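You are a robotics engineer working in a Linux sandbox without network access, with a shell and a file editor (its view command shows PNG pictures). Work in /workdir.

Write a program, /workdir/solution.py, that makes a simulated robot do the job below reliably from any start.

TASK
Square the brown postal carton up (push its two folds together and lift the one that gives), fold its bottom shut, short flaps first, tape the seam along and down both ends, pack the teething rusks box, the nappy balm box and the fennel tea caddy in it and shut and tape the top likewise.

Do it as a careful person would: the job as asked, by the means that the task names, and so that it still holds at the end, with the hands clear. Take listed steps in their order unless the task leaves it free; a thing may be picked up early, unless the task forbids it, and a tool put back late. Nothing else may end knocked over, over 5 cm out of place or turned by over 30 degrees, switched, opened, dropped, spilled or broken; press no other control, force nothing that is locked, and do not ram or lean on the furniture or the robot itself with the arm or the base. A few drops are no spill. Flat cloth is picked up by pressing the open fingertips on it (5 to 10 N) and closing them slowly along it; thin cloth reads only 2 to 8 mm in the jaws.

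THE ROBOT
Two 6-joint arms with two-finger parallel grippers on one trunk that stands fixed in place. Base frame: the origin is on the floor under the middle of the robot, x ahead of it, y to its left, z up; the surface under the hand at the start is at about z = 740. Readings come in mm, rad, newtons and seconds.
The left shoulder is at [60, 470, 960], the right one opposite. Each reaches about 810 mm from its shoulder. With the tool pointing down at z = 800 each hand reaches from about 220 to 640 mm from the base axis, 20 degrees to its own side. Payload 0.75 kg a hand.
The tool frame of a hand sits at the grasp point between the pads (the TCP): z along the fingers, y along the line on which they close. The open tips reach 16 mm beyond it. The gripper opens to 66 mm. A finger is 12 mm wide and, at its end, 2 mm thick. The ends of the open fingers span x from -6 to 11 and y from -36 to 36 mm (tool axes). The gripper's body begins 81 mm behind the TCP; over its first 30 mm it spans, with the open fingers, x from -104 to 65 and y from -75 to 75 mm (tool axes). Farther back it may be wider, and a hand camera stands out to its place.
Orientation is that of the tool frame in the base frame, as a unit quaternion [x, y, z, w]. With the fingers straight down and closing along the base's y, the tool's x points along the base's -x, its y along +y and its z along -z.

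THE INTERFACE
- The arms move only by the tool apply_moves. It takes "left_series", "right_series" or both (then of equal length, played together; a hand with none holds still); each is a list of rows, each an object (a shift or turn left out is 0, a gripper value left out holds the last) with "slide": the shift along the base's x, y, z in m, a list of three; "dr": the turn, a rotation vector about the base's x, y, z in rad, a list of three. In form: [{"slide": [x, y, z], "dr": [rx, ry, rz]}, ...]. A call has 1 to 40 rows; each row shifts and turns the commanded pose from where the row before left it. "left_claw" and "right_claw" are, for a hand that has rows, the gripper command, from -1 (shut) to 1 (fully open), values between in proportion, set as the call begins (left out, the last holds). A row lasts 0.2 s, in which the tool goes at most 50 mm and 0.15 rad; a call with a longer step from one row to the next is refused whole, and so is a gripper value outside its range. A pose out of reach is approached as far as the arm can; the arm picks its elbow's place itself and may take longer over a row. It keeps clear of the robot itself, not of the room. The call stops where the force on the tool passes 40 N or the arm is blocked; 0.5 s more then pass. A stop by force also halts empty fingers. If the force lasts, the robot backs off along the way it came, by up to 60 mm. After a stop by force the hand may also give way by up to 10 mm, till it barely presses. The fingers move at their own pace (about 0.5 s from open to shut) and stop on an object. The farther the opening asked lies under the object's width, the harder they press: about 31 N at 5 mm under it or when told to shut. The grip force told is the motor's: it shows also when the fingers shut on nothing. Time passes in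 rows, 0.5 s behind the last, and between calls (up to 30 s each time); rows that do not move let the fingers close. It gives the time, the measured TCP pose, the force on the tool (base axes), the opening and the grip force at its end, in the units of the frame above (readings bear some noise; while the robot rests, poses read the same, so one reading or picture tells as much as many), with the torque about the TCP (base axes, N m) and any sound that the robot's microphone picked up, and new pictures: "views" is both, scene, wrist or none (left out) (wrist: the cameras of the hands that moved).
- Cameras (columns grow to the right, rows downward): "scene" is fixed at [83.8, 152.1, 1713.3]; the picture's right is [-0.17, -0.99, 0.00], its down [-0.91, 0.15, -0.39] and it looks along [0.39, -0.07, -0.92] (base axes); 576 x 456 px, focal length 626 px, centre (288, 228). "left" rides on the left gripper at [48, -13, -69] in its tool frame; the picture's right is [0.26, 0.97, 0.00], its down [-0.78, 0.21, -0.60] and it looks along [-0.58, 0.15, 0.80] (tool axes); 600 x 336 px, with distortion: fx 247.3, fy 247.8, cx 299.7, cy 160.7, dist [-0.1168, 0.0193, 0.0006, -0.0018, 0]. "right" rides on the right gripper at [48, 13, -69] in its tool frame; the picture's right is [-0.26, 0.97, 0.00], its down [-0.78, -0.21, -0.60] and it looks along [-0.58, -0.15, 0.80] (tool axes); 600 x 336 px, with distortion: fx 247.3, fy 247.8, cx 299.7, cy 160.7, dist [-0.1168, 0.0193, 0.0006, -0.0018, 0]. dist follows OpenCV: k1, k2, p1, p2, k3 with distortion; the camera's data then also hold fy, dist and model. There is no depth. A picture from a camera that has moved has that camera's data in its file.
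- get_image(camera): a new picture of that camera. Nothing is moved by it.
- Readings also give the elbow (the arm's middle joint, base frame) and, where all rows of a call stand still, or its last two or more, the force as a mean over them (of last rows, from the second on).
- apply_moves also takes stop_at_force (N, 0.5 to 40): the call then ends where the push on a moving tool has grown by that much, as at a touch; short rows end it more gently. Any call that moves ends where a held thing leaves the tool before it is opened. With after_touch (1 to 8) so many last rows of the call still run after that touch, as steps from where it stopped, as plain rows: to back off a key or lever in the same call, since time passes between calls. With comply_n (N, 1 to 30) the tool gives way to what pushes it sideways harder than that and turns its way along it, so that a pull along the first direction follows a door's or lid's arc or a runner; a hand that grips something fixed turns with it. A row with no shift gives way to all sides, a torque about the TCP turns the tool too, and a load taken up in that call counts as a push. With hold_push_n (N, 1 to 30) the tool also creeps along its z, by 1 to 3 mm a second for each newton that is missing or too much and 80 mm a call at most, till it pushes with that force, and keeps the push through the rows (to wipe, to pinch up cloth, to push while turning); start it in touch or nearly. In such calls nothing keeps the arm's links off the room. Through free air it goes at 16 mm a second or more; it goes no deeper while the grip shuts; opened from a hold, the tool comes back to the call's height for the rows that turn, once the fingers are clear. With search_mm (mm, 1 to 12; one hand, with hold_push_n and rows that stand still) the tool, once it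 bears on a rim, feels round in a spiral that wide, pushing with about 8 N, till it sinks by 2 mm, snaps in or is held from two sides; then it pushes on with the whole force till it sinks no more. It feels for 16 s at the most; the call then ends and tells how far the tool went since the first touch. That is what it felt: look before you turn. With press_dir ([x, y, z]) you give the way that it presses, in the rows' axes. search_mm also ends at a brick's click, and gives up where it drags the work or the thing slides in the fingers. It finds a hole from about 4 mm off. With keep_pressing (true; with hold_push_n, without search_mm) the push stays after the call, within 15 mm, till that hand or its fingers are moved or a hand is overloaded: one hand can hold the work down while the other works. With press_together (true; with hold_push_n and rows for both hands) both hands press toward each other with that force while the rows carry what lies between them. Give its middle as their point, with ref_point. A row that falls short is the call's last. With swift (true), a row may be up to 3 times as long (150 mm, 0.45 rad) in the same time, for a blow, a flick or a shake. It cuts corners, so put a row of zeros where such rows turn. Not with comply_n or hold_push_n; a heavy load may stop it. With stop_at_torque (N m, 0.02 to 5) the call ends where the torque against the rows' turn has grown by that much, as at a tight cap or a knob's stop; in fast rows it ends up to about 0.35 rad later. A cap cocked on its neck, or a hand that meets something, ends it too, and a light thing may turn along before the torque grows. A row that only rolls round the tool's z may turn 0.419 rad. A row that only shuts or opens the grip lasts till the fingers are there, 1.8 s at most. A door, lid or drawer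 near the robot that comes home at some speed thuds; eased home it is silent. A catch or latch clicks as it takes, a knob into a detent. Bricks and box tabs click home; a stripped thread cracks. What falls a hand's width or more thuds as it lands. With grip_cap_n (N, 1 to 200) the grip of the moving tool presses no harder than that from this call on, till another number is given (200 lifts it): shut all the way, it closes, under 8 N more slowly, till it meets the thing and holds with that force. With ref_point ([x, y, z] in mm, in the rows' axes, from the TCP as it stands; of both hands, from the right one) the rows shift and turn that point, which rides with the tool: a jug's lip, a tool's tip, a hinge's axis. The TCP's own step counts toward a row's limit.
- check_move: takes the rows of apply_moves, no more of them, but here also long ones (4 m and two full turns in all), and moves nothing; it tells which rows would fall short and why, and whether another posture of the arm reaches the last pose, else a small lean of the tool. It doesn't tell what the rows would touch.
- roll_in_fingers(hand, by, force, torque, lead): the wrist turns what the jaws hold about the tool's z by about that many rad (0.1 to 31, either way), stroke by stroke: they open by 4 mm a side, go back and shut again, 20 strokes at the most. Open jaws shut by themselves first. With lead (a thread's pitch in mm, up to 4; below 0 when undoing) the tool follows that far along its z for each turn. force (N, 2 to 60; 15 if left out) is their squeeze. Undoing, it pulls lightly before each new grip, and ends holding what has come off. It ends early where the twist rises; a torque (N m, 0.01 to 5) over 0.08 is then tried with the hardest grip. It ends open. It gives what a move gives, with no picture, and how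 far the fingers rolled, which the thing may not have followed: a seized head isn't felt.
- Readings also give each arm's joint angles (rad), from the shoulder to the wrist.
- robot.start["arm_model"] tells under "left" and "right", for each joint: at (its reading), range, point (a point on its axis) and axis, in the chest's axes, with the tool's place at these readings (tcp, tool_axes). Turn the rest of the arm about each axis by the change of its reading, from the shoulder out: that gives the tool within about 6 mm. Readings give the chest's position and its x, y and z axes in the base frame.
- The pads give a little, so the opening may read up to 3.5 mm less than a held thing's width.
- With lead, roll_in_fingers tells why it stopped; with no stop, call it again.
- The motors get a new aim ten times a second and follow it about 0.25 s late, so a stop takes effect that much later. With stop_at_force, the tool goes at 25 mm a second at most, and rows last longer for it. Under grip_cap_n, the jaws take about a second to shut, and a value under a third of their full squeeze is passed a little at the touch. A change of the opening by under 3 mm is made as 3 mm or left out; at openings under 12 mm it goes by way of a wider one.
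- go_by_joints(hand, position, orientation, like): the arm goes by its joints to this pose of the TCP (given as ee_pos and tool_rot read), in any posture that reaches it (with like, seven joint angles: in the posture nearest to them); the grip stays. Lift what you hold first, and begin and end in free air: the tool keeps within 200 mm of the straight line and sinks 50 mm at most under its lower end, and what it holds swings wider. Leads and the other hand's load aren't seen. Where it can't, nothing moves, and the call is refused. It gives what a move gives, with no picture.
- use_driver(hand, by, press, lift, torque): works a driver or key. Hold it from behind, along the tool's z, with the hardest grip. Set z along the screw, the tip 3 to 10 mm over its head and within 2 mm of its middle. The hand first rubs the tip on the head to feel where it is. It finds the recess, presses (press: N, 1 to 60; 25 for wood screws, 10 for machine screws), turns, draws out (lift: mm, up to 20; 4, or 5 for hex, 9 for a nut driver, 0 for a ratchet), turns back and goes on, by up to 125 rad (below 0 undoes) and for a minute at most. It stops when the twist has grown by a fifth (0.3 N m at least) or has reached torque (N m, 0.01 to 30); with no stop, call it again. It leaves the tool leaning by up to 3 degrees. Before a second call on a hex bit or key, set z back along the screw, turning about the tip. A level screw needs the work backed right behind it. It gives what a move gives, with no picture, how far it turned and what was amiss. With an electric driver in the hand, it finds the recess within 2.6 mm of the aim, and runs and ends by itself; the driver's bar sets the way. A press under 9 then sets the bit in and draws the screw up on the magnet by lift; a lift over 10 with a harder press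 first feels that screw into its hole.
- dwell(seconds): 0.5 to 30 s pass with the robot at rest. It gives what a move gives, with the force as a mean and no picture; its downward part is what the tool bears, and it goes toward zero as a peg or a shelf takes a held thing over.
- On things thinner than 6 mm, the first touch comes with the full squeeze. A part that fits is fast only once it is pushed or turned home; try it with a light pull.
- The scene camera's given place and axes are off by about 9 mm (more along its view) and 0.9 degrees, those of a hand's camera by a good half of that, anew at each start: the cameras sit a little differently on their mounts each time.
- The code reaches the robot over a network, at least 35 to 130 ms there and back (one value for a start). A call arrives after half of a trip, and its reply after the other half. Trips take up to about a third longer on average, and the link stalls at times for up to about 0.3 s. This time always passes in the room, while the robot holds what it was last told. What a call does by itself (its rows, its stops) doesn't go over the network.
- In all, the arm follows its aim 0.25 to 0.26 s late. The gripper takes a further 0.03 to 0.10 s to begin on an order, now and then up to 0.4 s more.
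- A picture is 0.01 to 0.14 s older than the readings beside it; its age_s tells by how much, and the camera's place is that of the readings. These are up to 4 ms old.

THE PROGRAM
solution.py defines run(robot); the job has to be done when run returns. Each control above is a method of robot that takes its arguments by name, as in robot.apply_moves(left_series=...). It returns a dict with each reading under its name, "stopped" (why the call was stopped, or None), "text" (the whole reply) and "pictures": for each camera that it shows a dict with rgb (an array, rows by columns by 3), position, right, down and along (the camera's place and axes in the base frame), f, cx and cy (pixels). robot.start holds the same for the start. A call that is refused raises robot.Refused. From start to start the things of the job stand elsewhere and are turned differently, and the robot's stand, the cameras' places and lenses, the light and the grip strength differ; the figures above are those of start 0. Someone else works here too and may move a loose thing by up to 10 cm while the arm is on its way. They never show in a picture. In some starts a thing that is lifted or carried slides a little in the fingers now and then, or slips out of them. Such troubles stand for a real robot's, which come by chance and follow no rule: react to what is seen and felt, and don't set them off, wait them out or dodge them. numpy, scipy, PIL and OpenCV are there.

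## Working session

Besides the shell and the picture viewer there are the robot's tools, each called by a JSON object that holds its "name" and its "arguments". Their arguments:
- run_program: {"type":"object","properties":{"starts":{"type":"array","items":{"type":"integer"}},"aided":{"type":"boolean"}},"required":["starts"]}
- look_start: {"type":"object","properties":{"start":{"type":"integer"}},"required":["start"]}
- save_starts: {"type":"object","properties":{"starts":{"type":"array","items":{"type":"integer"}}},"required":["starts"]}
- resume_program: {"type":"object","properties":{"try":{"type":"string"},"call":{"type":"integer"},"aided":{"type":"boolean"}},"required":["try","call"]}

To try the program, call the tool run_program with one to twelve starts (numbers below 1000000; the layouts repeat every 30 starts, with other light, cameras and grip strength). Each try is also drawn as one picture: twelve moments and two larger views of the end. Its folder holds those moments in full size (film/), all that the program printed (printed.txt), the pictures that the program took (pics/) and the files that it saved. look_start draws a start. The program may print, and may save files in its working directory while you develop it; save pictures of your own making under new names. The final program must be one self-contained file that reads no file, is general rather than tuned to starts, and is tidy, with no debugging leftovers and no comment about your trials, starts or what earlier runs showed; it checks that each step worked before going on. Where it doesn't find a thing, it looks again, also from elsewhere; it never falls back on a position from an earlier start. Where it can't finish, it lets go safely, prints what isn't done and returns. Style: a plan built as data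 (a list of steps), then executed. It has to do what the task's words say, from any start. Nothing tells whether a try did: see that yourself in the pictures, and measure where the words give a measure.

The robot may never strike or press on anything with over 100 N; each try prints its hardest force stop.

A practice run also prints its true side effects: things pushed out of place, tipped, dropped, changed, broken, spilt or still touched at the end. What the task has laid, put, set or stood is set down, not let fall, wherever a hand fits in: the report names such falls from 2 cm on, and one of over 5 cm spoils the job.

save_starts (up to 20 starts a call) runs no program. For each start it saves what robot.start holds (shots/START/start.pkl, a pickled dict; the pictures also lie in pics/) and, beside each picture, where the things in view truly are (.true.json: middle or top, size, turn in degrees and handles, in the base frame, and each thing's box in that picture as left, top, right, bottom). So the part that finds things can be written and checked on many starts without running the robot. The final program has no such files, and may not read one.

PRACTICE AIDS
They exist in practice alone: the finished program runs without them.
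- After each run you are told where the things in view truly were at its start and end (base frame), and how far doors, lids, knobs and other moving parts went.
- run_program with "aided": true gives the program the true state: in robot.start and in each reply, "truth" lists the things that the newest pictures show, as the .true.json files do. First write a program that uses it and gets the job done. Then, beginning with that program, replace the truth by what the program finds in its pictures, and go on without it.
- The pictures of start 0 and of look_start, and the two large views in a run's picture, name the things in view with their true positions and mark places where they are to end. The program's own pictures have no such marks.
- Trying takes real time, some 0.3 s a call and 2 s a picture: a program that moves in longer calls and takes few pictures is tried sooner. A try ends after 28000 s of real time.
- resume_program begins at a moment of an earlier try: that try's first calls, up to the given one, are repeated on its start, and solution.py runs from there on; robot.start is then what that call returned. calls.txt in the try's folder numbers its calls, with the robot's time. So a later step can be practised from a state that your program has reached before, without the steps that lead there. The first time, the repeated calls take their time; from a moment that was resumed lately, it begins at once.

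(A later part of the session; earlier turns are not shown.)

{"name": "run_program", "arguments": {"starts": [168,169,176,177,180,181,182,183,184,185,186,187], "aided": true}}

```text
start 168: the program ran to its end; ended at 1181 s after 596 calls; force stops 0; side effects: none; picture: runs/123_start168/film.png
truly, at the start (base frame, mm): brown postal carton middle [456.0, 5.0, 742.0], turned -94.0 degrees; teething rusks box middle [562.0, 277.0, 779.0], turned -87.0 degrees; brown postal carton inside top [412.0, 9.0, 828.0], turned -94.0 degrees; nappy balm box middle [388.0, 269.0, 761.0], turned -83.0 degrees; fennel tea caddy middle [476.0, 273.0, 780.0], turned -87.0 degrees; brown postal carton back bottom flap middle [350.0, -157.0, 752.0], turned to 0.0 degrees (shut 90.0, open 0.0); brown postal carton front bottom flap middle [363.0, 13.0, 742.0], turned to 0.0 degrees (shut 90.0, open 0.0); brown postal carton left bottom flap middle [370.0, 48.0, 749.0], turned to 0.0 degrees (shut 90.0, open 0.0); brown postal carton back wall middle [443.0, -164.0, 752.0], turned to 178.0 degrees (shut 90.0, open 0.0); brown postal carton left wall middle [459.0, 40.0, 749.0], turned to 2.0 degrees (shut 90.0, open 0.0); brown postal carton back top flap middle [537.0, -171.0, 752.0], turned to 0.0 degrees (shut 90.0, open 0.0); brown postal carton front top flap middle [550.0, -2.0, 742.0], turned to 0.0 degrees (shut 90.0, open 0.0); brown postal carton left top flap middle [549.0, 33.0, 749.0], turned to 0.0 degrees (shut 90.0, open 0.0); cream goods tray middle [478.0, 273.0, 747.0], turned -87.0 degrees; red tape gun middle [406.0, -402.0, 769.0], turned 35.0 degrees; postal carton leaflet middle [765.0, -167.0, 873.0], turned -106.0 degrees
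truly, at the end (base frame, mm): brown postal carton middle [369.0, 15.0, 792.0], turned 13.0 degrees; red tape gun middle [410.0, -399.0, 769.0], turned 36.0 degrees; cream goods tray middle [478.0, 273.0, 747.0], turned -87.0 degrees; brown postal carton back wall middle [412.0, -153.0, 792.0], turned to 92.0 degrees (shut 90.0, open 0.0); brown postal carton back top flap middle [403.0, -111.0, 843.0], turned to 89.9 degrees (shut 90.0, open 0.0); brown postal carton left top flap middle [314.0, -85.0, 839.0], turned to 90.0 degrees (shut 90.0, open 0.0); brown postal carton left wall middle [272.0, -96.0, 792.0], turned to 88.0 degrees (shut 90.0, open 0.0); brown postal carton front top flap middle [378.0, -27.0, 843.0], turned to 90.3 degrees (shut 90.0, open 0.0); brown postal carton right top flap middle [468.0, -53.0, 836.0], turned to 94.6 degrees (shut 90.0, open 0.0); brown postal carton right wall middle [510.0, -42.0, 792.0], turned to 88.0 degrees (shut 90.0, open 0.0)
truly, parts that move: brown postal carton back bottom flap turns from 90 (shut) to 0 (open) degrees: 0 at the start, -32.9 to 90.5 on the way, 90.1 at the end; brown postal carton front bottom flap turns from 90 (shut) to 0 (open) degrees: 0 at the start, -32.9 to 90.4 on the way, 90 at the end; brown postal carton left bottom flap turns from 90 (shut) to 0 (open) degrees: 0 at the start, 0 to 156.7 on the way, 89.8 at the end; brown postal carton back wall turns from 90 (shut) to 0 (open) degrees: 178 at the start, 48.5 to 178 on the way, 92 at the end; brown postal carton left wall turns from 90 (shut) to 0 (open) degrees: 2 at the start, 2 to 131.5 on the way, 88 at the end; brown postal carton back top flap turns from 90 (shut) to 0 (open) degrees: 0 at the start, -51.2 to 90.4 on the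 way, 89.9 at the end; brown postal carton front top flap turns from 90 (shut) to 0 (open) degrees: 0 at the start, -50.9 to 90.3 on the way, 90.3 at the end; brown postal carton left top flap turns from 90 (shut) to 0 (open) degrees: 0 at the start, -0.2 to 93.3 on the way, 90 at the end
The carton is packed and taped.

start 169: the program ran to its end; ended at 1192 s after 601 calls; force stops 0; side effects: none; picture: runs/123_start169/film.png
truly, at the start (base frame, mm): teething rusks box middle [489.0, 304.0, 779.0], turned -82.0 degrees; brown postal carton inside top [326.0, 27.0, 828.0], turned -70.0 degrees; nappy balm box middle [316.0, 279.0, 761.0], turned -78.0 degrees; fennel tea caddy middle [403.0, 291.0, 780.0], turned -82.0 degrees; brown postal carton left bottom flap middle [272.0, 45.0, 749.0], turned to 0.0 degrees (shut 90.0, open 0.0); brown postal carton front bottom flap middle [280.0, 10.0, 742.0], turned to 0.0 degrees (shut 90.0, open 0.0); cream goods tray middle [405.0, 292.0, 747.0], turned -82.0 degrees; brown postal carton left wall middle [357.0, 75.0, 749.0], turned to 2.0 degrees (shut 90.0, open 0.0); brown postal carton back bottom flap middle [337.0, -150.0, 752.0], turned to 0.0 degrees (shut 90.0, open 0.0); brown postal carton back wall middle [425.0, -118.0, 752.0], turned to 178.0 degrees (shut 90.0, open 0.0); brown postal carton left top flap middle [441.0, 105.0, 749.0], turned to 0.0 degrees (shut 90.0, open 0.0); brown postal carton front top flap middle [457.0, 73.0, 742.0], turned to 0.0 degrees (shut 90.0, open 0.0); brown postal carton back top flap middle [514.0, -87.0, 752.0], turned to 0.0 degrees (shut 90.0, open 0.0)
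truly, at the end (base frame, mm): brown postal carton middle [358.0, 16.0, 792.0], turned 12.0 degrees; cream goods tray middle [405.0, 292.0, 747.0], turned -82.0 degrees; brown postal carton back wall middle [400.0, -152.0, 792.0], turned to 92.3 degrees (shut 90.0, open 0.0); brown postal carton back top flap middle [391.0, -110.0, 843.0], turned to 89.9 degrees (shut 90.0, open 0.0); brown postal carton left top flap middle [302.0, -83.0, 839.0], turned to 90.0 degrees (shut 90.0, open 0.0); red tape gun middle [516.0, -356.0, 769.0], turned -15.0 degrees; brown postal carton left wall middle [260.0, -94.0, 792.0], turned to 87.7 degrees (shut 90.0, open 0.0); brown postal carton front top flap middle [367.0, -26.0, 843.0], turned to 90.3 degrees (shut 90.0, open 0.0); brown postal carton right top flap middle [457.0, -53.0, 834.0], turned to 96.8 degrees (shut 90.0, open 0.0); brown postal carton right wall middle [498.0, -43.0, 792.0], turned to 87.7 degrees (shut 90.0, open 0.0)
truly, parts that move: brown postal carton left bottom flap turns from 90 (shut) to 0 (open) degrees: 0 at the start, -0.8 to 157.5 on the way, 89.8 at the end; brown postal carton front bottom flap turns from 90 (shut) to 0 (open) degrees: 0 at the start, -33.3 to 90.4 on the way, 90.1 at the end; brown postal carton left wall turns from 90 (shut) to 0 (open) degrees: 2 at the start, 2 to 131.1 on the way, 87.7 at the end; brown postal carton back bottom flap turns from 90 (shut) to 0 (open) degrees: 0 at the start, -31.7 to 90.5 on the way, 90 at the end; brown postal carton back wall turns from 90 (shut) to 0 (open) degrees: 178 at the start, 48.9 to 178 on the way, 92.3 at the end; brown postal carton left top flap turns from 90 (shut) to 0 (open) degrees: 0 at the start, -1.2 to 92.8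 on the way, 90 at the end; brown postal carton front top flap turns from 90 (shut) to 0 (open) degrees: 0 at the start, -52.2 to 90.3 on the way, 90.3 at the end; brown postal carton back top flap turns from 90 (shut) to 0 (open) degrees: 0 at the start, -51.1 to 90.3 on the way, 89.9 at the end
The carton is packed and taped.

start 176: the program ran to its end; ended at 1144 s after 589 calls; force stops 0; side effects: none; picture: runs/123_start176/film.png
truly, at the start (base frame, mm): brown postal carton middle [410.0, 45.0, 742.0], turned -90.0 degrees; teething rusks box middle [520.0, 290.0, 779.0], turned -90.0 degrees; brown postal carton inside top [365.0, 45.0, 828.0], turned -90.0 degrees; nappy balm box middle [345.0, 290.0, 761.0], turned -86.0 degrees; fennel tea caddy middle [433.0, 290.0, 780.0], turned -90.0 degrees; brown postal carton back bottom flap middle [316.0, -125.0, 752.0], turned to 0.0 degrees (shut 90.0, open 0.0); brown postal carton back wall middle [410.0, -125.0, 752.0], turned to 178.0 degrees (shut 90.0, open 0.0); brown postal carton front bottom flap middle [316.0, 45.0, 742.0], turned to 0.0 degrees (shut 90.0, open 0.0); brown postal carton left bottom flap middle [320.0, 80.0, 749.0], turned to 0.0 degrees (shut 90.0, open 0.0); brown postal carton left wall middle [410.0, 80.0, 749.0], turned to 2.0 degrees (shut 90.0, open 0.0); brown postal carton back top flap middle [504.0, -125.0, 752.0], turned to 0.0 degrees (shut 90.0, open 0.0); brown postal carton front top flap middle [504.0, 45.0, 742.0], turned to 0.0 degrees (shut 90.0, open 0.0); brown postal carton left top flap middle [500.0, 80.0, 749.0], turned to 0.0 degrees (shut 90.0, open 0.0); cream goods tray middle [435.0, 290.0, 747.0], turned -90.0 degrees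; red tape gun middle [435.0, -385.0, 769.0], turned 10.0 degrees
truly, at the end (base frame, mm): brown postal carton middle [363.0, 20.0, 792.0], turned 13.0 degrees; red tape gun middle [444.0, -386.0, 769.0], turned 8.0 degrees; cream goods tray middle [435.0, 290.0, 747.0], turned -90.0 degrees; brown postal carton back wall middle [408.0, -148.0, 792.0], turned to 92.0 degrees (shut 90.0, open 0.0); brown postal carton back top flap middle [398.0, -106.0, 843.0], turned to 89.9 degrees (shut 90.0, open 0.0); brown postal carton left top flap middle [309.0, -81.0, 839.0], turned to 90.0 degrees (shut 90.0, open 0.0); brown postal carton left wall middle [267.0, -92.0, 792.0], turned to 88.0 degrees (shut 90.0, open 0.0); brown postal carton front top flap middle [373.0, -22.0, 843.0], turned to 90.3 degrees (shut 90.0, open 0.0); brown postal carton right top flap middle [463.0, -47.0, 834.0], turned to 96.7 degrees (shut 90.0, open 0.0); brown postal carton right wall middle [504.0, -36.0, 792.0], turned to 88.0 degrees (shut 90.0, open 0.0)
truly, parts that move: brown postal carton back bottom flap turns from 90 (shut) to 0 (open) degrees: 0 at the start, -32.7 to 90.4 on the way, 90.1 at the end; brown postal carton back wall turns from 90 (shut) to 0 (open) degrees: 178 at the start, 45 to 178 on the way, 92 at the end; brown postal carton front bottom flap turns from 90 (shut) to 0 (open) degrees: 0 at the start, -32.5 to 90.5 on the way, 90 at the end; brown postal carton left bottom flap turns from 90 (shut) to 0 (open) degrees: 0 at the start, 0 to 158.2 on the way, 89.8 at the end; brown postal carton left wall turns from 90 (shut) to 0 (open) degrees: 2 at the start, 2 to 135 on the way, 88 at the end; brown postal carton back top flap turns from 90 (shut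) to 0 (open) degrees: 0 at the start, -50 to 90.4 on the way, 89.9 at the end; brown postal carton front top flap turns from 90 (shut) to 0 (open) degrees: 0 at the start, -57.7 to 90.3 on the way, 90.3 at the end; brown postal carton left top flap turns from 90 (shut) to 0 (open) degrees: 0 at the start, -1.5 to 94.3 on the way, 90 at the end
The carton is packed and taped.

start 177: the program ran to its end; ended at 1156 s after 598 calls; force stops 0; side effects: none; picture: runs/123_start177/film.png
truly, at the start (base frame, mm): brown postal carton middle [410.0, 45.0, 742.0], turned -90.0 degrees; teething rusks box middle [520.0, 290.0, 779.0], turned -90.0 degrees; brown postal carton inside top [365.0, 45.0, 828.0], turned -90.0 degrees; nappy balm box middle [345.0, 290.0, 761.0], turned -86.0 degrees; fennel tea caddy middle [433.0, 290.0, 780.0], turned -90.0 degrees; brown postal carton front bottom flap middle [316.0, 45.0, 742.0], turned to 0.0 degrees (shut 90.0, open 0.0); brown postal carton left bottom flap middle [320.0, 80.0, 749.0], turned to 0.0 degrees (shut 90.0, open 0.0); brown postal carton back bottom flap middle [316.0, -125.0, 752.0], turned to 0.0 degrees (shut 90.0, open 0.0); brown postal carton left wall middle [410.0, 80.0, 749.0], turned to 2.0 degrees (shut 90.0, open 0.0); brown postal carton back wall middle [410.0, -125.0, 752.0], turned to 178.0 degrees (shut 90.0, open 0.0); brown postal carton front top flap middle [504.0, 45.0, 742.0], turned to 0.0 degrees (shut 90.0, open 0.0); brown postal carton left top flap middle [500.0, 80.0, 749.0], turned to 0.0 degrees (shut 90.0, open 0.0); brown postal carton back top flap middle [504.0, -125.0, 752.0], turned to 0.0 degrees (shut 90.0, open 0.0); cream goods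 tray middle [435.0, 290.0, 747.0], turned -90.0 degrees; red tape gun middle [435.0, -385.0, 769.0], turned 10.0 degrees
truly, at the end (base frame, mm): brown postal carton middle [369.0, 16.0, 792.0], turned 12.0 degrees; red tape gun middle [438.0, -384.0, 769.0], turned 10.0 degrees; cream goods tray middle [435.0, 290.0, 747.0], turned -90.0 degrees; brown postal carton back wall middle [413.0, -152.0, 792.0], turned to 92.2 degrees (shut 90.0, open 0.0); brown postal carton back top flap middle [403.0, -110.0, 843.0], turned to 89.9 degrees (shut 90.0, open 0.0); brown postal carton left top flap middle [314.0, -84.0, 839.0], turned to 90.0 degrees (shut 90.0, open 0.0); brown postal carton left wall middle [272.0, -95.0, 792.0], turned to 87.8 degrees (shut 90.0, open 0.0); brown postal carton front top flap middle [378.0, -26.0, 843.0], turned to 90.3 degrees (shut 90.0, open 0.0); brown postal carton right top flap middle [468.0, -52.0, 835.0], turned to 95.8 degrees (shut 90.0, open 0.0); brown postal carton right wall middle [510.0, -42.0, 792.0], turned to 87.8 degrees (shut 90.0, open 0.0)
truly, parts that move: brown postal carton front bottom flap turns from 90 (shut) to 0 (open) degrees: 0 at the start, -32 to 90.4 on the way, 90 at the end; brown postal carton left bottom flap turns from 90 (shut) to 0 (open) degrees: 0 at the start, 0 to 157.9 on the way, 89.8 at the end; brown postal carton back bottom flap turns from 90 (shut) to 0 (open) degrees: 0 at the start, -33 to 90.4 on the way, 90.1 at the end; brown postal carton left wall turns from 90 (shut) to 0 (open) degrees: 2 at the start, 2 to 131.2 on the way, 87.8 at the end; brown postal carton back wall turns from 90 (shut) to 0 (open) degrees: 178 at the start, 48.8 to 178 on the way, 92.2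 at the end; brown postal carton front top flap turns from 90 (shut) to 0 (open) degrees: 0 at the start, -49.9 to 90.3 on the way, 90.3 at the end; brown postal carton left top flap turns from 90 (shut) to 0 (open) degrees: 0 at the start, 0 to 94.8 on the way, 90 at the end; brown postal carton back top flap turns from 90 (shut) to 0 (open) degrees: 0 at the start, -51.2 to 90.4 on the way, 89.9 at the end
The carton is packed and taped.

start 180: the program ran to its end; ended at 1177 s after 596 calls; force stops 0; side effects: none; picture: runs/123_start180/film.png
truly, at the start (base frame, mm): brown postal carton middle [447.0, 34.0, 742.0], turned -96.0 degrees; teething rusks box middle [491.0, 326.0, 779.0], turned -80.0 degrees; brown postal carton inside top [403.0, 39.0, 828.0], turned -96.0 degrees; nappy balm box middle [319.0, 297.0, 761.0], turned -76.0 degrees; fennel tea caddy middle [405.0, 312.0, 780.0], turned -80.0 degrees; brown postal carton back bottom flap middle [337.0, -125.0, 752.0], turned to 0.0 degrees (shut 90.0, open 0.0); brown postal carton front bottom flap middle [354.0, 44.0, 742.0], turned to 0.0 degrees (shut 90.0, open 0.0); brown postal carton left bottom flap middle [361.0, 78.0, 749.0], turned to 0.0 degrees (shut 90.0, open 0.0); cream goods tray middle [407.0, 312.0, 747.0], turned -80.0 degrees; brown postal carton back wall middle [430.0, -135.0, 752.0], turned to 178.0 degrees (shut 90.0, open 0.0); brown postal carton left wall middle [451.0, 69.0, 749.0], turned to 2.0 degrees (shut 90.0, open 0.0); brown postal carton back top flap middle [524.0, -144.0, 752.0], turned to 0.0 degrees (shut 90.0, open 0.0); brown postal carton front top flap middle [541.0, 25.0, 742.0], turned to 0.0 degrees (shut 90.0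, open 0.0); brown postal carton left top flap middle [540.0, 61.0, 749.0], turned to 0.0 degrees (shut 90.0, open 0.0); red tape gun middle [412.0, -336.0, 769.0], turned 5.0 degrees
truly, at the end (base frame, mm): brown postal carton middle [364.0, 18.0, 792.0], turned 13.0 degrees; red tape gun middle [420.0, -333.0, 769.0], turned 4.0 degrees; cream goods tray middle [407.0, 312.0, 747.0], turned -80.0 degrees; brown postal carton back wall middle [404.0, -151.0, 792.0], turned to 90.0 degrees (shut 90.0, open 0.0); brown postal carton back top flap middle [394.0, -109.0, 843.0], turned to 89.9 degrees (shut 90.0, open 0.0); brown postal carton left top flap middle [307.0, -85.0, 839.0], turned to 90.0 degrees (shut 90.0, open 0.0); brown postal carton left wall middle [265.0, -95.0, 792.0], turned to 90.0 degrees (shut 90.0, open 0.0); brown postal carton front top flap middle [374.0, -24.0, 843.0], turned to 90.3 degrees (shut 90.0, open 0.0); brown postal carton right top flap middle [461.0, -49.0, 835.0], turned to 95.5 degrees (shut 90.0, open 0.0); brown postal carton right wall middle [503.0, -39.0, 792.0], turned to 90.0 degrees (shut 90.0, open 0.0)
truly, parts that move: brown postal carton back bottom flap turns from 90 (shut) to 0 (open) degrees: 0 at the start, -33.4 to 90.9 on the way, 90.1 at the end; brown postal carton front bottom flap turns from 90 (shut) to 0 (open) degrees: 0 at the start, -31.9 to 91 on the way, 90 at the end; brown postal carton left bottom flap turns from 90 (shut) to 0 (open) degrees: 0 at the start, -0.2 to 157 on the way, 89.8 at the end; brown postal carton back wall turns from 90 (shut) to 0 (open) degrees: 178 at the start, 45.5 to 178 on the way, 90 at the end; brown postal carton left wall turns from 90 (shut) to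 0 (open) degrees: 2 at the start, 2 to 134.5 on the way, 90 at the end; brown postal carton back top flap turns from 90 (shut) to 0 (open) degrees: 0 at the start, -51.1 to 90.4 on the way, 89.9 at the end; brown postal carton front top flap turns from 90 (shut) to 0 (open) degrees: 0 at the start, -51.6 to 90.3 on the way, 90.3 at the end; brown postal carton left top flap turns from 90 (shut) to 0 (open) degrees: 0 at the start, 0 to 93.8 on the way, 90 at the end
The carton is packed and taped.

start 181: the program ran to its end; ended at 1160 s after 597 calls; force stops 0; side effects: none; picture: runs/123_start181/film.png
truly, at the start (base frame, mm): brown postal carton middle [381.0, 5.0, 742.0], turned -86.0 degrees; teething rusks box middle [516.0, 367.0, 779.0], turned -68.0 degrees; brown postal carton inside top [337.0, 2.0, 828.0], turned -86.0 degrees; nappy balm box middle [354.0, 302.0, 761.0], turned -64.0 degrees; fennel tea caddy middle [436.0, 334.0, 780.0], turned -68.0 degrees; brown postal carton left wall middle [379.0, 40.0, 749.0], turned to 2.0 degrees (shut 90.0, open 0.0); brown postal carton front bottom flap middle [288.0, -1.0, 742.0], turned to 0.0 degrees (shut 90.0, open 0.0); brown postal carton left bottom flap middle [289.0, 34.0, 749.0], turned to 0.0 degrees (shut 90.0, open 0.0); brown postal carton back wall middle [393.0, -164.0, 752.0], turned to 178.0 degrees (shut 90.0, open 0.0); brown postal carton back bottom flap middle [300.0, -171.0, 752.0], turned to 0.0 degrees (shut 90.0, open 0.0); brown postal carton front top flap middle [475.0, 12.0, 742.0], turned to 0.0 degrees (shut 90.0, open 0.0); brown postal carton left top flap middle [468.0, 47.0, 749.0], turned to 0.0 degrees (shut 90.0, open 0.0);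 cream goods tray middle [437.0, 335.0, 747.0], turned -68.0 degrees; brown postal carton back top flap middle [487.0, -158.0, 752.0], turned to 0.0 degrees (shut 90.0, open 0.0); red tape gun middle [466.0, -395.0, 769.0], turned 27.0 degrees
truly, at the end (base frame, mm): brown postal carton middle [361.0, 17.0, 792.0], turned 14.0 degrees; red tape gun middle [472.0, -392.0, 769.0], turned 26.0 degrees; cream goods tray middle [437.0, 335.0, 747.0], turned -68.0 degrees; brown postal carton back wall middle [409.0, -150.0, 792.0], turned to 92.3 degrees (shut 90.0, open 0.0); brown postal carton back top flap middle [398.0, -108.0, 843.0], turned to 89.9 degrees (shut 90.0, open 0.0); brown postal carton left top flap middle [308.0, -84.0, 839.0], turned to 90.0 degrees (shut 90.0, open 0.0); brown postal carton left wall middle [267.0, -96.0, 792.0], turned to 87.7 degrees (shut 90.0, open 0.0); brown postal carton front top flap middle [371.0, -25.0, 843.0], turned to 90.3 degrees (shut 90.0, open 0.0); brown postal carton right top flap middle [462.0, -50.0, 834.0], turned to 96.5 degrees (shut 90.0, open 0.0); brown postal carton right wall middle [503.0, -38.0, 792.0], turned to 87.7 degrees (shut 90.0, open 0.0)
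truly, parts that move: brown postal carton left wall turns from 90 (shut) to 0 (open) degrees: 2 at the start, 2 to 134.9 on the way, 87.7 at the end; brown postal carton front bottom flap turns from 90 (shut) to 0 (open) degrees: 0 at the start, -31.5 to 90.4 on the way, 90 at the end; brown postal carton left bottom flap turns from 90 (shut) to 0 (open) degrees: 0 at the start, -1.3 to 155 on the way, 89.8 at the end; brown postal carton back wall turns from 90 (shut) to 0 (open) degrees: 178 at the start, 45.1 to 178 on the way, 92.3 at the end; brown postal carton back bottom flap turns from 90 (shut) to 0 (open) degrees: 0 at the start, -32.3 to 90.4 on the way, 90.1 at the end; brown postal carton front top flap turns from 90 (shut) to 0 (open) degrees: 0 at the start, -49.7 to 90.3 on the way, 90.3 at the end; brown postal carton left top flap turns from 90 (shut) to 0 (open) degrees: 0 at the start, -1.5 to 94.4 on the way, 90 at the end; brown postal carton back top flap turns from 90 (shut) to 0 (open) degrees: 0 at the start, -51.4 to 90.4 on the way, 89.9 at the end
The carton is packed and taped.

start 182: the program ran to its end; ended at 1144 s after 586 calls; force stops 0; side effects: none; picture: runs/123_start182/film.png
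truly, at the start (base frame, mm): brown postal carton middle [388.0, 53.0, 742.0], turned -91.0 degrees; teething rusks box middle [503.0, 275.0, 779.0], turned -88.0 degrees; brown postal carton inside top [343.0, 53.0, 828.0], turned -91.0 degrees; nappy balm box middle [328.0, 270.0, 761.0], turned -84.0 degrees; fennel tea caddy middle [416.0, 272.0, 780.0], turned -88.0 degrees; brown postal carton back wall middle [385.0, -117.0, 752.0], turned to 178.0 degrees (shut 90.0, open 0.0); brown postal carton back bottom flap middle [291.0, -116.0, 752.0], turned to 0.0 degrees (shut 90.0, open 0.0); brown postal carton front bottom flap middle [294.0, 54.0, 742.0], turned to 0.0 degrees (shut 90.0, open 0.0); brown postal carton left wall middle [389.0, 88.0, 749.0], turned to 2.0 degrees (shut 90.0, open 0.0); brown postal carton left bottom flap middle [299.0, 89.0, 749.0], turned to 0.0 degrees (shut 90.0, open 0.0); brown postal carton back top flap middle [479.0, -119.0, 752.0], turned to 0.0 degrees (shut 90.0, open 0.0); brown postal carton front top flap middle [482.0, 51.0, 742.0], turned to 0.0 degrees (shut 90.0, open 0.0); brown postal carton left top flap middle [478.0, 86.0, 749.0], turned to 0.0 degrees (shut 90.0, open 0.0); cream goods tray middle [418.0, 273.0, 747.0], turned -88.0 degrees; red tape gun middle [427.0, -332.0, 769.0], turned 17.0 degrees
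truly, at the end (base frame, mm): brown postal carton middle [365.0, 18.0, 792.0], turned 13.0 degrees; red tape gun middle [432.0, -337.0, 769.0], turned 18.0 degrees; cream goods tray middle [418.0, 273.0, 747.0], turned -88.0 degrees; brown postal carton back wall middle [405.0, -151.0, 792.0], turned to 90.2 degrees (shut 90.0, open 0.0); brown postal carton back top flap middle [395.0, -109.0, 843.0], turned to 89.9 degrees (shut 90.0, open 0.0); brown postal carton left top flap middle [308.0, -85.0, 839.0], turned to 90.0 degrees (shut 90.0, open 0.0); brown postal carton left wall middle [266.0, -95.0, 792.0], turned to 89.8 degrees (shut 90.0, open 0.0); brown postal carton front top flap middle [375.0, -24.0, 843.0], turned to 90.3 degrees (shut 90.0, open 0.0); brown postal carton right top flap middle [461.0, -49.0, 835.0], turned to 95.2 degrees (shut 90.0, open 0.0); brown postal carton right wall middle [503.0, -39.0, 792.0], turned to 89.8 degrees (shut 90.0, open 0.0)
truly, parts that move: brown postal carton back wall turns from 90 (shut) to 0 (open) degrees: 178 at the start, 45 to 178 on the way, 90.2 at the end; brown postal carton back bottom flap turns from 90 (shut) to 0 (open) degrees: 0 at the start, -33.9 to 91.2 on the way, 90.1 at the end; brown postal carton front bottom flap turns from 90 (shut) to 0 (open) degrees: 0 at the start, -32.6 to 91.2 on the way, 90 at the end; brown postal carton left wall turns from 90 (shut) to 0 (open) degrees: 2 at the start, 2 to 135 on the way, 89.8 at the end; brown postal carton left bottom flap turns from 90 (shut) to 0 (open) degrees: 0 at the start, 0 to 157.7 on the way, 89.8 at the end; brown postal carton back top flap turns from 90 (shut) to 0 (open) degrees: 0 at the start, -51 to 90.5 on the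 way, 89.9 at the end; brown postal carton front top flap turns from 90 (shut) to 0 (open) degrees: 0 at the start, -51.4 to 90.3 on the way, 90.3 at the end; brown postal carton left top flap turns from 90 (shut) to 0 (open) degrees: 0 at the start, -0.7 to 95.6 on the way, 90 at the end
The carton is packed and taped.

start 183: the program ran to its end; ended at 986 s after 486 calls; force stops 3, the hardest at 54 N; side effects: none; picture: runs/123_start183/film.png
truly, at the start (base frame, mm): brown postal carton middle [441.0, 16.0, 742.0], turned -91.0 degrees; teething rusks box middle [494.0, 307.0, 779.0], turned -87.0 degrees; brown postal carton inside top [397.0, 17.0, 828.0], turned -91.0 degrees; nappy balm box middle [319.0, 299.0, 761.0], turned -83.0 degrees; fennel tea caddy middle [407.0, 303.0, 780.0], turned -87.0 degrees; brown postal carton back bottom flap middle [345.0, -152.0, 752.0], turned to 0.0 degrees (shut 90.0, open 0.0); brown postal carton front bottom flap middle [348.0, 17.0, 742.0], turned to 0.0 degrees (shut 90.0, open 0.0); brown postal carton back wall middle [439.0, -154.0, 752.0], turned to 178.0 degrees (shut 90.0, open 0.0); brown postal carton left bottom flap middle [352.0, 53.0, 749.0], turned to 0.0 degrees (shut 90.0, open 0.0); brown postal carton left wall middle [442.0, 51.0, 749.0], turned to 2.0 degrees (shut 90.0, open 0.0); brown postal carton back top flap middle [533.0, -155.0, 752.0], turned to 0.0 degrees (shut 90.0, open 0.0); cream goods tray middle [409.0, 303.0, 747.0], turned -87.0 degrees; brown postal carton front top flap middle [535.0, 15.0, 742.0], turned to 0.0 degrees (shut 90.0, open 0.0); brown postal carton left top flap middle [532.0, 50.0, 749.0], turned to 0.0 degrees (shut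 90.0, open 0.0); red tape gun middle [459.0, -416.0, 769.0], turned 31.0 degrees
truly, at the end (base frame, mm): brown postal carton middle [381.0, 26.0, 876.0], turned -168.0 degrees; teething rusks box middle [494.0, 307.0, 779.0], turned -87.0 degrees; brown postal carton inside top [398.0, -59.0, 921.0], turned -168.0 degrees; nappy balm box middle [319.0, 299.0, 761.0], turned -83.0 degrees; fennel tea caddy middle [407.0, 303.0, 780.0], turned -87.0 degrees; brown postal carton back bottom flap middle [401.0, -103.0, 927.0], turned to 90.3 degrees (shut 90.0, open 0.0); brown postal carton back wall middle [409.0, -145.0, 876.0], turned to 92.3 degrees (shut 90.0, open 0.0); brown postal carton front bottom flap middle [389.0, -16.0, 927.0], turned to 90.4 degrees (shut 90.0, open 0.0); brown postal carton right bottom flap middle [318.0, -77.0, 919.0], turned to 95.1 degrees (shut 90.0, open 0.0); brown postal carton right wall middle [276.0, -84.0, 876.0], turned to 87.7 degrees (shut 90.0, open 0.0); brown postal carton left bottom flap middle [472.0, -42.0, 919.0], turned to 95.6 degrees (shut 90.0, open 0.0); brown postal carton back top flap middle [409.0, -145.0, 783.0], turned to -0.5 degrees (shut 90.0, open 0.0); red tape gun middle [449.0, -205.0, 767.0], turned 14.0 degrees; brown postal carton front top flap middle [381.0, 26.0, 783.0], turned to 1.1 degrees (shut 90.0, open 0.0); brown postal carton left wall middle [514.0, -35.0, 876.0], turned to 87.7 degrees (shut 90.0, open 0.0); cream goods tray middle [409.0, 303.0, 747.0], turned -87.0 degrees
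truly, parts that move: brown postal carton back bottom flap turns from 90 (shut) to 0 (open) degrees: 0 at the start, -31.1 to 90.4 on the way, 90.3 at the end; brown postal carton front bottom flap turns from 90 (shut) to 0 (open) degrees: 0 at the start, -30 to 90.5 on the way, 90.4 at the end; brown postal carton back wall turns from 90 (shut) to 0 (open) degrees: 178 at the start, 48.7 to 178 on the way, 92.3 at the end; brown postal carton left bottom flap turns from 90 (shut) to 0 (open) degrees: 0 at the start, -2.7 to 156.8 on the way, 95.6 at the end; brown postal carton left wall turns from 90 (shut) to 0 (open) degrees: 2 at the start, 2 to 131.3 on the way, 87.7 at the end; brown postal carton back top flap turns from 90 (shut) to 0 (open) degrees: 0 at the start, -4 to 1.8 on the way, -0.5 at the end; brown postal carton front top flap turns from 90 (shut) to 0 (open) degrees: 0 at the start, -1.4 to 4 on the way, 1.1 at the end; brown postal carton left top flap turns from 90 (shut) to 0 (open) degrees: 0 at the start, 0 to 0 on the way, 0 at the end
Trying to tape the bottom: the tape gun's handle isn't in the fingers.
Trying to tape the bottom: stopped in row 4 (right hand): the force on the tool passed its limit at 54 N (the readings are from after the stop); the commanded pose is now the measured one.
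Trying to tape the bottom: stopped in row 4 (right hand): the force on the tool passed its limit at 45 N (the readings are from after the stop); the commanded pose is now the measured one.
Trying to tape the bottom: stopped in row 4 (right hand): the force on the tool passed its limit at 40 N (the readings are from after the stop); the commanded pose is now the measured one.
Not done: tape the bottom; put the tape gun back; make sure of the bottom's tape; tip the carton over; set it on its bottom; pack the teething rusks box; pack the nappy balm box; pack the fennel tea caddy; turn the carton for its short flaps; fold the short top flaps; turn the seam toward the gun; fold the long top flaps; hold the top shut; tape the top; put the tape gun back; make sure of the top's tape; take the hands away

start 184: the program ran to its end; ended at 1832 s after 960 calls; force stops 0; side effects: none; picture: runs/123_start184/film.png
truly, at the start (base frame, mm): brown postal carton middle [378.0, 7.0, 742.0], turned -82.0 degrees; teething rusks box middle [567.0, 294.0, 779.0], turned -104.0 degrees; brown postal carton inside top [334.0, 1.0, 828.0], turned -82.0 degrees; nappy balm box middle [397.0, 336.0, 761.0], turned -100.0 degrees; fennel tea caddy middle [483.0, 315.0, 780.0], turned -104.0 degrees; brown postal carton front bottom flap middle [285.0, -6.0, 742.0], turned to 0.0 degrees (shut 90.0, open 0.0); brown postal carton back wall middle [403.0, -161.0, 752.0], turned to 178.0 degrees (shut 90.0, open 0.0); brown postal carton back bottom flap middle [310.0, -174.0, 752.0], turned to 0.0 degrees (shut 90.0, open 0.0); brown postal carton left wall middle [373.0, 42.0, 749.0], turned to 2.0 degrees (shut 90.0, open 0.0); brown postal carton left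 bottom flap middle [284.0, 29.0, 749.0], turned to 0.0 degrees (shut 90.0, open 0.0); brown postal carton front top flap middle [471.0, 21.0, 742.0], turned to 0.0 degrees (shut 90.0, open 0.0); brown postal carton back top flap middle [496.0, -147.0, 752.0], turned to 0.0 degrees (shut 90.0, open 0.0); brown postal carton left top flap middle [462.0, 55.0, 749.0], turned to 0.0 degrees (shut 90.0, open 0.0); cream goods tray middle [485.0, 314.0, 747.0], turned -104.0 degrees
truly, at the end (base frame, mm): brown postal carton middle [364.0, 14.0, 792.0], turned 12.0 degrees; brown postal carton back wall middle [408.0, -154.0, 792.0], turned to 92.3 degrees (shut 90.0, open 0.0); brown postal carton back top flap middle [398.0, -112.0, 843.0], turned to 89.9 degrees (shut 90.0, open 0.0); cream goods tray middle [485.0, 314.0, 747.0], turned -104.0 degrees; brown postal carton left top flap middle [309.0, -85.0, 839.0], turned to 90.0 degrees (shut 90.0, open 0.0); brown postal carton left wall middle [267.0, -96.0, 792.0], turned to 87.7 degrees (shut 90.0, open 0.0); red tape gun middle [560.0, -422.0, 769.0], turned 0.0 degrees; brown postal carton front top flap middle [373.0, -28.0, 843.0], turned to 90.3 degrees (shut 90.0, open 0.0); brown postal carton right top flap middle [463.0, -54.0, 834.0], turned to 97.0 degrees (shut 90.0, open 0.0); brown postal carton right wall middle [505.0, -43.0, 792.0], turned to 87.7 degrees (shut 90.0, open 0.0)
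truly, parts that move: brown postal carton front bottom flap turns from 90 (shut) to 0 (open) degrees: 0 at the start, -32.4 to 90.4 on the way, 90 at the end; brown postal carton back wall turns from 90 (shut) to 0 (open) degrees: 178 at the start, 48.6 to 178 on the way, 92.3 at the end; brown postal carton back bottom flap turns from 90 (shut) to 0 (open) degrees: 0 at the start, -32.7 to 90.5 on the way, 90 at the end; brown postal carton left wall turns from 90 (shut) to 0 (open) degrees: 2 at the start, 2 to 131.4 on the way, 87.7 at the end; brown postal carton left bottom flap turns from 90 (shut) to 0 (open) degrees: 0 at the start, 0 to 156.8 on the way, 89.8 at the end; brown postal carton front top flap turns from 90 (shut) to 0 (open) degrees: 0 at the start, -49.5 to 90.3 on the way, 90.3 at the end; brown postal carton back top flap turns from 90 (shut) to 0 (open) degrees: 0 at the start, -51 to 90.4 on the way, 89.9 at the end; brown postal carton left top flap turns from 90 (shut) to 0 (open) degrees: 0 at the start, 0 to 94.7 on the way, 90 at the end
Trying to tape the top: the tape parted on the way.
Trying to tape the top: the tape parted on the way.
The carton is packed and taped.

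start 185: the program ran to its end; ended at 1159 s after 594 calls; force stops 0; side effects: none; picture: runs/123_start185/film.png
truly, at the start (base frame, mm): brown postal carton middle [446.0, 0.0, 742.0], turned -89.0 degrees; teething rusks box middle [556.0, 310.0, 779.0], turned -95.0 degrees; brown postal carton inside top [401.0, -1.0, 828.0], turned -89.0 degrees; nappy balm box middle [382.0, 325.0, 761.0], turned -91.0 degrees; fennel tea caddy middle [469.0, 317.0, 780.0], turned -95.0 degrees; cream goods tray middle [471.0, 317.0, 747.0], turned -95.0 degrees; brown postal carton back bottom flap middle [356.0, -172.0, 752.0], turned to 0.0 degrees (shut 90.0, open 0.0); brown postal carton front bottom flap middle [352.0, -2.0, 742.0], turned to 0.0 degrees (shut 90.0, open 0.0); brown postal carton left bottom flap middle [355.0, 33.0, 749.0], turned to 0.0 degrees (shut 90.0, open 0.0); brown postal carton left wall middle [445.0, 36.0, 749.0], turned to 2.0 degrees (shut 90.0, open 0.0); brown postal carton back wall middle [450.0, -169.0, 752.0], turned to 178.0 degrees (shut 90.0, open 0.0); brown postal carton left top flap middle [535.0, 38.0, 749.0], turned to 0.0 degrees (shut 90.0, open 0.0); brown postal carton front top flap middle [540.0, 3.0, 742.0], turned to 0.0 degrees (shut 90.0, open 0.0); brown postal carton back top flap middle [544.0, -167.0, 752.0], turned to 0.0 degrees (shut 90.0, open 0.0)
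truly, at the end (base frame, mm): brown postal carton middle [369.0, 17.0, 792.0], turned 14.0 degrees; cream goods tray middle [471.0, 317.0, 747.0], turned -95.0 degrees; brown postal carton back wall middle [415.0, -151.0, 792.0], turned to 92.0 degrees (shut 90.0, open 0.0); brown postal carton back top flap middle [405.0, -109.0, 843.0], turned to 89.9 degrees (shut 90.0, open 0.0); brown postal carton left top flap middle [315.0, -84.0, 839.0], turned to 90.0 degrees (shut 90.0, open 0.0); red tape gun middle [543.0, -413.0, 769.0], turned 17.0 degrees; brown postal carton left wall middle [274.0, -96.0, 792.0], turned to 88.0 degrees (shut 90.0, open 0.0); brown postal carton front top flap middle [379.0, -25.0, 843.0], turned to 90.3 degrees (shut 90.0, open 0.0); brown postal carton right top flap middle [469.0, -50.0, 835.0], turned to 95.5 degrees (shut 90.0, open 0.0); brown postal carton right wall middle [510.0, -38.0, 792.0], turned to 88.0 degrees (shut 90.0, open 0.0)
truly, parts that move: brown postal carton back bottom flap turns from 90 (shut) to 0 (open) degrees: 0 at the start, -33.9 to 90.4 on the way, 90.1 at the end; brown postal carton front bottom flap turns from 90 (shut) to 0 (open) degrees: 0 at the start, -32.7 to 90.5 on the way, 90 at the end; brown postal carton left bottom flap turns from 90 (shut) to 0 (open) degrees: 0 at the start, 0 to 158 on the way, 89.8 at the end; brown postal carton left wall turns from 90 (shut) to 0 (open) degrees: 2 at the start, 2 to 130.8 on the way, 88 at the end; brown postal carton back wall turns from 90 (shut) to 0 (open) degrees: 178 at the start, 49.2 to 178 on the way, 92 at the end; brown postal carton left top flap turns from 90 (shut) to 0 (open) degrees: 0 at the start, -0.2 to 95.3 on the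 way, 90 at the end; brown postal carton front top flap turns from 90 (shut) to 0 (open) degrees: 0 at the start, -51 to 90.3 on the way, 90.3 at the end; brown postal carton back top flap turns from 90 (shut) to 0 (open) degrees: 0 at the start, -51.2 to 90.4 on the way, 89.9 at the end
The carton is packed and taped.

start 186: the program ran to its end; ended at 1152 s after 600 calls; force stops 0; side effects: none; picture: runs/123_start186/film.png
truly, at the start (base frame, mm): brown postal carton middle [406.0, -2.0, 742.0], turned -76.0 degrees; teething rusks box middle [555.0, 277.0, 779.0], turned -92.0 degrees; brown postal carton inside top [363.0, -13.0, 828.0], turned -76.0 degrees; nappy balm box middle [380.0, 282.0, 761.0], turned -88.0 degrees; fennel tea caddy middle [468.0, 280.0, 780.0], turned -92.0 degrees; brown postal carton front bottom flap middle [315.0, -25.0, 742.0], turned to 0.0 degrees (shut 90.0, open 0.0); brown postal carton left bottom flap middle [310.0, 10.0, 749.0], turned to 0.0 degrees (shut 90.0, open 0.0); brown postal carton back bottom flap middle [356.0, -190.0, 752.0], turned to 0.0 degrees (shut 90.0, open 0.0); brown postal carton left wall middle [398.0, 32.0, 749.0], turned to 2.0 degrees (shut 90.0, open 0.0); brown postal carton back wall middle [447.0, -167.0, 752.0], turned to 178.0 degrees (shut 90.0, open 0.0); cream goods tray middle [470.0, 280.0, 747.0], turned -92.0 degrees; brown postal carton front top flap middle [497.0, 20.0, 742.0], turned to 0.0 degrees (shut 90.0, open 0.0); brown postal carton left top flap middle [485.0, 53.0, 749.0], turned to 0.0 degrees (shut 90.0, open 0.0); brown postal carton back top flap middle [538.0, -145.0, 752.0], turned to 0.0 degrees (shut 90.0, open 0.0);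 red tape gun middle [452.0, -404.0, 769.0], turned -16.0 degrees
truly, at the end (base frame, mm): brown postal carton middle [358.0, 17.0, 792.0], turned 13.0 degrees; red tape gun middle [470.0, -405.0, 769.0], turned -16.0 degrees; brown postal carton back wall middle [403.0, -151.0, 792.0], turned to 92.3 degrees (shut 90.0, open 0.0); cream goods tray middle [470.0, 279.0, 747.0], turned -92.0 degrees; brown postal carton back top flap middle [394.0, -109.0, 843.0], turned to 89.9 degrees (shut 90.0, open 0.0); brown postal carton left top flap middle [304.0, -83.0, 839.0], turned to 90.0 degrees (shut 90.0, open 0.0); brown postal carton left wall middle [262.0, -94.0, 792.0], turned to 87.7 degrees (shut 90.0, open 0.0); brown postal carton front top flap middle [368.0, -26.0, 843.0], turned to 90.3 degrees (shut 90.0, open 0.0); brown postal carton right top flap middle [458.0, -51.0, 835.0], turned to 96.1 degrees (shut 90.0, open 0.0); brown postal carton right wall middle [500.0, -40.0, 792.0], turned to 87.7 degrees (shut 90.0, open 0.0)
truly, parts that move: brown postal carton front bottom flap turns from 90 (shut) to 0 (open) degrees: 0 at the start, -32.2 to 90.4 on the way, 90 at the end; brown postal carton left bottom flap turns from 90 (shut) to 0 (open) degrees: 0 at the start, -0.2 to 157.2 on the way, 89.8 at the end; brown postal carton back bottom flap turns from 90 (shut) to 0 (open) degrees: 0 at the start, -33 to 90.4 on the way, 90 at the end; brown postal carton left wall turns from 90 (shut) to 0 (open) degrees: 2 at the start, 2 to 131.4 on the way, 87.7 at the end; brown postal carton back wall turns from 90 (shut) to 0 (open) degrees: 178 at the start, 48.6 to 178 on the way, 92.3 at the end; brown postal carton front top flap turns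 from 90 (shut) to 0 (open) degrees: 0 at the start, -50.9 to 90.3 on the way, 90.3 at the end; brown postal carton left top flap turns from 90 (shut) to 0 (open) degrees: 0 at the start, -0.7 to 93.4 on the way, 90 at the end; brown postal carton back top flap turns from 90 (shut) to 0 (open) degrees: 0 at the start, -51.2 to 90.4 on the way, 89.9 at the end
The carton is packed and taped.

start 187: the program ran to its end; ended at 1175 s after 594 calls; force stops 0; side effects: none; picture: runs/123_start187/film.png
truly, at the start (base frame, mm): brown postal carton middle [397.0, 63.0, 742.0], turned -88.0 degrees; teething rusks box middle [491.0, 322.0, 779.0], turned -88.0 degrees; brown postal carton inside top [353.0, 61.0, 828.0], turned -88.0 degrees; nappy balm box middle [316.0, 317.0, 761.0], turned -84.0 degrees; fennel tea caddy middle [404.0, 319.0, 780.0], turned -88.0 degrees; brown postal carton front bottom flap middle [303.0, 59.0, 742.0], turned to 0.0 degrees (shut 90.0, open 0.0); brown postal carton left bottom flap middle [306.0, 95.0, 749.0], turned to 0.0 degrees (shut 90.0, open 0.0); brown postal carton back bottom flap middle [310.0, -110.0, 752.0], turned to 0.0 degrees (shut 90.0, open 0.0); brown postal carton left wall middle [396.0, 98.0, 749.0], turned to 2.0 degrees (shut 90.0, open 0.0); brown postal carton back wall middle [403.0, -107.0, 752.0], turned to 178.0 degrees (shut 90.0, open 0.0); cream goods tray middle [406.0, 319.0, 747.0], turned -88.0 degrees; brown postal carton left top flap middle [486.0, 101.0, 749.0], turned to 0.0 degrees (shut 90.0, open 0.0); brown postal carton front top flap middle [491.0, 66.0, 742.0], turned to 0.0 degrees (shut 90.0, open 0.0); brown postal carton back top flap middle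 [497.0, -104.0, 752.0], turned to 0.0 degrees (shut 90.0, open 0.0)
truly, at the end (base frame, mm): brown postal carton middle [363.0, 16.0, 792.0], turned 13.0 degrees; cream goods tray middle [406.0, 320.0, 747.0], turned -88.0 degrees; red tape gun middle [475.0, -427.0, 769.0], turned -11.0 degrees; brown postal carton back wall middle [409.0, -152.0, 792.0], turned to 92.3 degrees (shut 90.0, open 0.0); brown postal carton back top flap middle [399.0, -110.0, 843.0], turned to 89.9 degrees (shut 90.0, open 0.0); brown postal carton left top flap middle [309.0, -84.0, 839.0], turned to 90.0 degrees (shut 90.0, open 0.0); brown postal carton left wall middle [267.0, -96.0, 792.0], turned to 87.7 degrees (shut 90.0, open 0.0); brown postal carton front top flap middle [373.0, -26.0, 843.0], turned to 90.3 degrees (shut 90.0, open 0.0); brown postal carton right top flap middle [463.0, -51.0, 835.0], turned to 95.1 degrees (shut 90.0, open 0.0); brown postal carton right wall middle [504.0, -40.0, 792.0], turned to 87.7 degrees (shut 90.0, open 0.0)
truly, parts that move: brown postal carton front bottom flap turns from 90 (shut) to 0 (open) degrees: 0 at the start, -30.7 to 90.4 on the way, 90 at the end; brown postal carton left bottom flap turns from 90 (shut) to 0 (open) degrees: 0 at the start, -0.2 to 157.7 on the way, 89.8 at the end; brown postal carton back bottom flap turns from 90 (shut) to 0 (open) degrees: 0 at the start, -33 to 90.5 on the way, 90 at the end; brown postal carton left wall turns from 90 (shut) to 0 (open) degrees: 2 at the start, 2 to 131.4 on the way, 87.7 at the end; brown postal carton back wall turns from 90 (shut) to 0 (open) degrees: 178 at the start, 48.6 to 178 on the way, 92.3 at the end; brown postal carton left top flap turns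 from 90 (shut) to 0 (open) degrees: 0 at the start, 0 to 92 on the way, 90 at the end; brown postal carton front top flap turns from 90 (shut) to 0 (open) degrees: 0 at the start, -46.4 to 90.3 on the way, 90.3 at the end; brown postal carton back top flap turns from 90 (shut) to 0 (open) degrees: 0 at the start, -51.5 to 90.3 on the way, 89.9 at the end
The carton is packed and taped.
```

```bash
cd /workdir; sed -n '/===== 9 tape/,$p' runs/123_start183/log.txt | grep -v "carton 3" | head -70 | cut -c1-140
```

```text
===== 9 tape_seam call 151 t341
154 tape gun [459 -416 31] err [0.8 1.3 -0.1]
157 tape gun [459 -416 31] err [-1. 1.7 0.1]
159 tape gun [459 -416 31] err [-1.5 1.5 0.2]
161 tape gun [459 -416 31] err [-1. 1.6 0.3]
168 T [160 50 56] (0, 0) > [153 -102 53] p58 e [1 -11 2] M0.2 w22 D508
172 T [160 40 56] > [158 15 35] p58 e [0 -12 3] M0.1 w22 D520
176 T [158 -44 58] > [161 9 -49] p59 e [-38 -13 -9] M0.1 w22 D498
180 T [150 -46 58] > [181 11 -39] p54 e [-1 -12 2] M0.2 w22 D500
184 T [135 -46 77] (-3, 0) > [136 12 -45] p76 e [-2 5 -2] M-0.6 w22 D548
188 T [135 -46 78] (-4, 0) > [135 3 -44] p76 e [-1 5 -2] M-0.7 w23 D550
192 T [135 -46 79] (-5, 0) > [136 -8 -44] p76 e [-1 5 -3] M-0.7 w23 D553
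196 T [135 -46 80] (-6, 0) > [136 -11 -45] p76 e [-1 5 -3] M-0.8 w24 D557
200 T [135 -46 81] (-7, 0) > [135 -11 -46] p77 e [0 4 -3] M-0.8 w25 D559
204 T [135 -46 82] (-8, 0) > [136 -12 -45] p77 e [0 6 -3] M-0.8 w26 D561 rip
208 T [135 -28 82] (-8.8, 0) > [135 -11 -29] p76 e [-1 5 -3] M-0.7 w27 D565 rip
212 T [135 -6 80] (-8.8, 0) > [136 -11 -6] p74 e [-1 5 -1] M-0.4 w27 D558
216 T [135 -6 80] (-10.3, 0) > [136 -9 -6] p73 e [-1 4 -1] M-0.9 w29 D557 rip
217 HEARD snap
220 T [132 20 66] > [143 -35 13] p63 e [0 14 0] M0.3 w22 D493 snap
224 T [108 20 66] > [120 -20 14] p63 e [2 8 1] M0.2 w22 D483
228 T [102 11 66] (-1.5, -8) > [110 -11 11] p59 e [1 5 1] M-0.4 w23 D481 rip
232 T [78 11 66] (-1.5, -8) > [110 -10 10] p54 e [0 2 2] M-0.6 w25 D460
239 T [48 11 66] (-1.5, -8) > [82 -10 10] p53 e [2 1 1] M-0.6 w25 D436 rip, rip
243 T [18 11 66] (-1.5, -8) > [52 -4 10] p53 e [1 2 0] M-0.6 w25 D411 rip
247 T [-12 11 66] (-1.5, -8) > [23 -1 10] p52 e [2 0 1] M-0.6 w26 D384 rip
251 T [-42 11 66] (-1.5, -8) > [-8 -1 9] p52 e [2 2 1] M-0.6 w26 D356 rip, rip
255 T [-72 11 66] (-1.5, -8) > [-36 -1 9] p52 e [0 3 1] M-0.6 w26 D331 rip
259 T [-102 11 66] (-1.5, -8) > [-67 -4 10] p52 e [0 4 0] M-0.5 w26 D306 rip, rip
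263 T [-132 11 66] (-1.5, -8) > [-94 -3 10] p52 e [-1 2 1] M-0.5 w26 D281 rip
267 T [-147 11 66] (-1.5, -8) > [-112 -3 9] p52 e [0 2 3] M-0.6 w26 D268 rip
272 T [-143 8 28] > [-149 -3 -14] p33 e [0 4 5] M0.3 w23 D158
276 T [-142 -11 28] > [-140 -4 -15] p30 e [-1 -2 4] M0.3 w23 D167
280 T [-135 -11 28] (6, 0) > [-139 -9 -41] p41 e [1 3 4] M0.7 w28 D181
284 T [-135 -11 28] (7.5, 0) > [-139 -10 -46] p43 e [0 2 3] M0.8 w29 D191
TROUBLE the tape gun's handle isn't in the fingers
287 HEARD snap
290 STOP stopped in row 12 (right hand): the held thing left the tool; the commanded pose is now th
===== 7 fold_bottom_long_flaps call 312 t577
===== 8 hold_shut call 319 t619
330 carton 2 inverted [387 -68 10 92 90 90 95 96] err [0.4 -0.1 0.8] [0 0 0 -3 -4] 2.6s
===== 9 tape_seam call 330 t649
333 tape gun [449 -205 14] err [1. 1.2 1.5] roll 180 180 (176, 767.0, 761.0)
336 tape gun [449 -205 14] err [-204.5 -19.6 -177.8]
339 tape gun [449 -205 14] UNSEEN
343 tape gun [449 -205 14] err [2. 1.7 1.3]
346 tape gun [449 -205 14] err [0.4 2. 0.8]
347 STOP stopped in row 4 (right hand): the force on the tool passed its limit at 54 N (the reading
TROUBLE stopped in row 4 (right hand): the force on the tool passed its limit at 54 N (the readings are from after the stop); the commanded 
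===== 7 fold_bottom_long_flaps call 370 t707
===== 8 hold_shut call 377 t748
388 carton 2 inverted [392 -63 11 92 90 90 95 96] err [-1. 0.6 0.9] [1 0 0 -3 -4] 2.8s
===== 9 tape_seam call 388 t778
391 tape gun [449 -205 14] err [0. 2.2 1.4] roll 180 180 (176, 767.0, 761.0)
394 tape gun [449 -205 14] err [-3.6 0.7 1.4]
397 tape gun [449 -205 14] err [0.1 1.5 0.4]
398 STOP stopped in row 4 (right hand): the force on the tool passed its limit at 45 N (the reading
TROUBLE stopped in row 4 (right hand): the force on the tool passed its limit at 45 N (the readings are from after the stop); the commanded 
===== 7 fold_bottom_long_flaps call 421 t814
===== 8 hold_shut call 428 t858
439 carton 2 inverted [394 -62 11 92 90 90 95 96] err [-0.5 1.1 0.8] [1 0 0 -3 -4] 2.7s
===== 9 tape_seam call 439 t887
442 tape gun [449 -205 14] err [-0.2 2.2 1.4] roll 180 180 (176, 767.0, 761.0)
445 tape gun [449 -205 14] err [-204.8 -18.7 -177.7]
448 tape gun [449 -205 14] UNSEEN
452 tape gun [449 -205 14] err [-222.6 -24.2 -177.8]
455 tape gun [449 -205 14] UNSEEN
459 tape gun [449 -205 14] err [-5.8 0.7 1.5]
462 tape gun [449 -205 14] err [-1.7 1.1 0.5]
463 STOP stopped in row 4 (right hand): the force on the tool passed its limit at 40 N (the reading
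```

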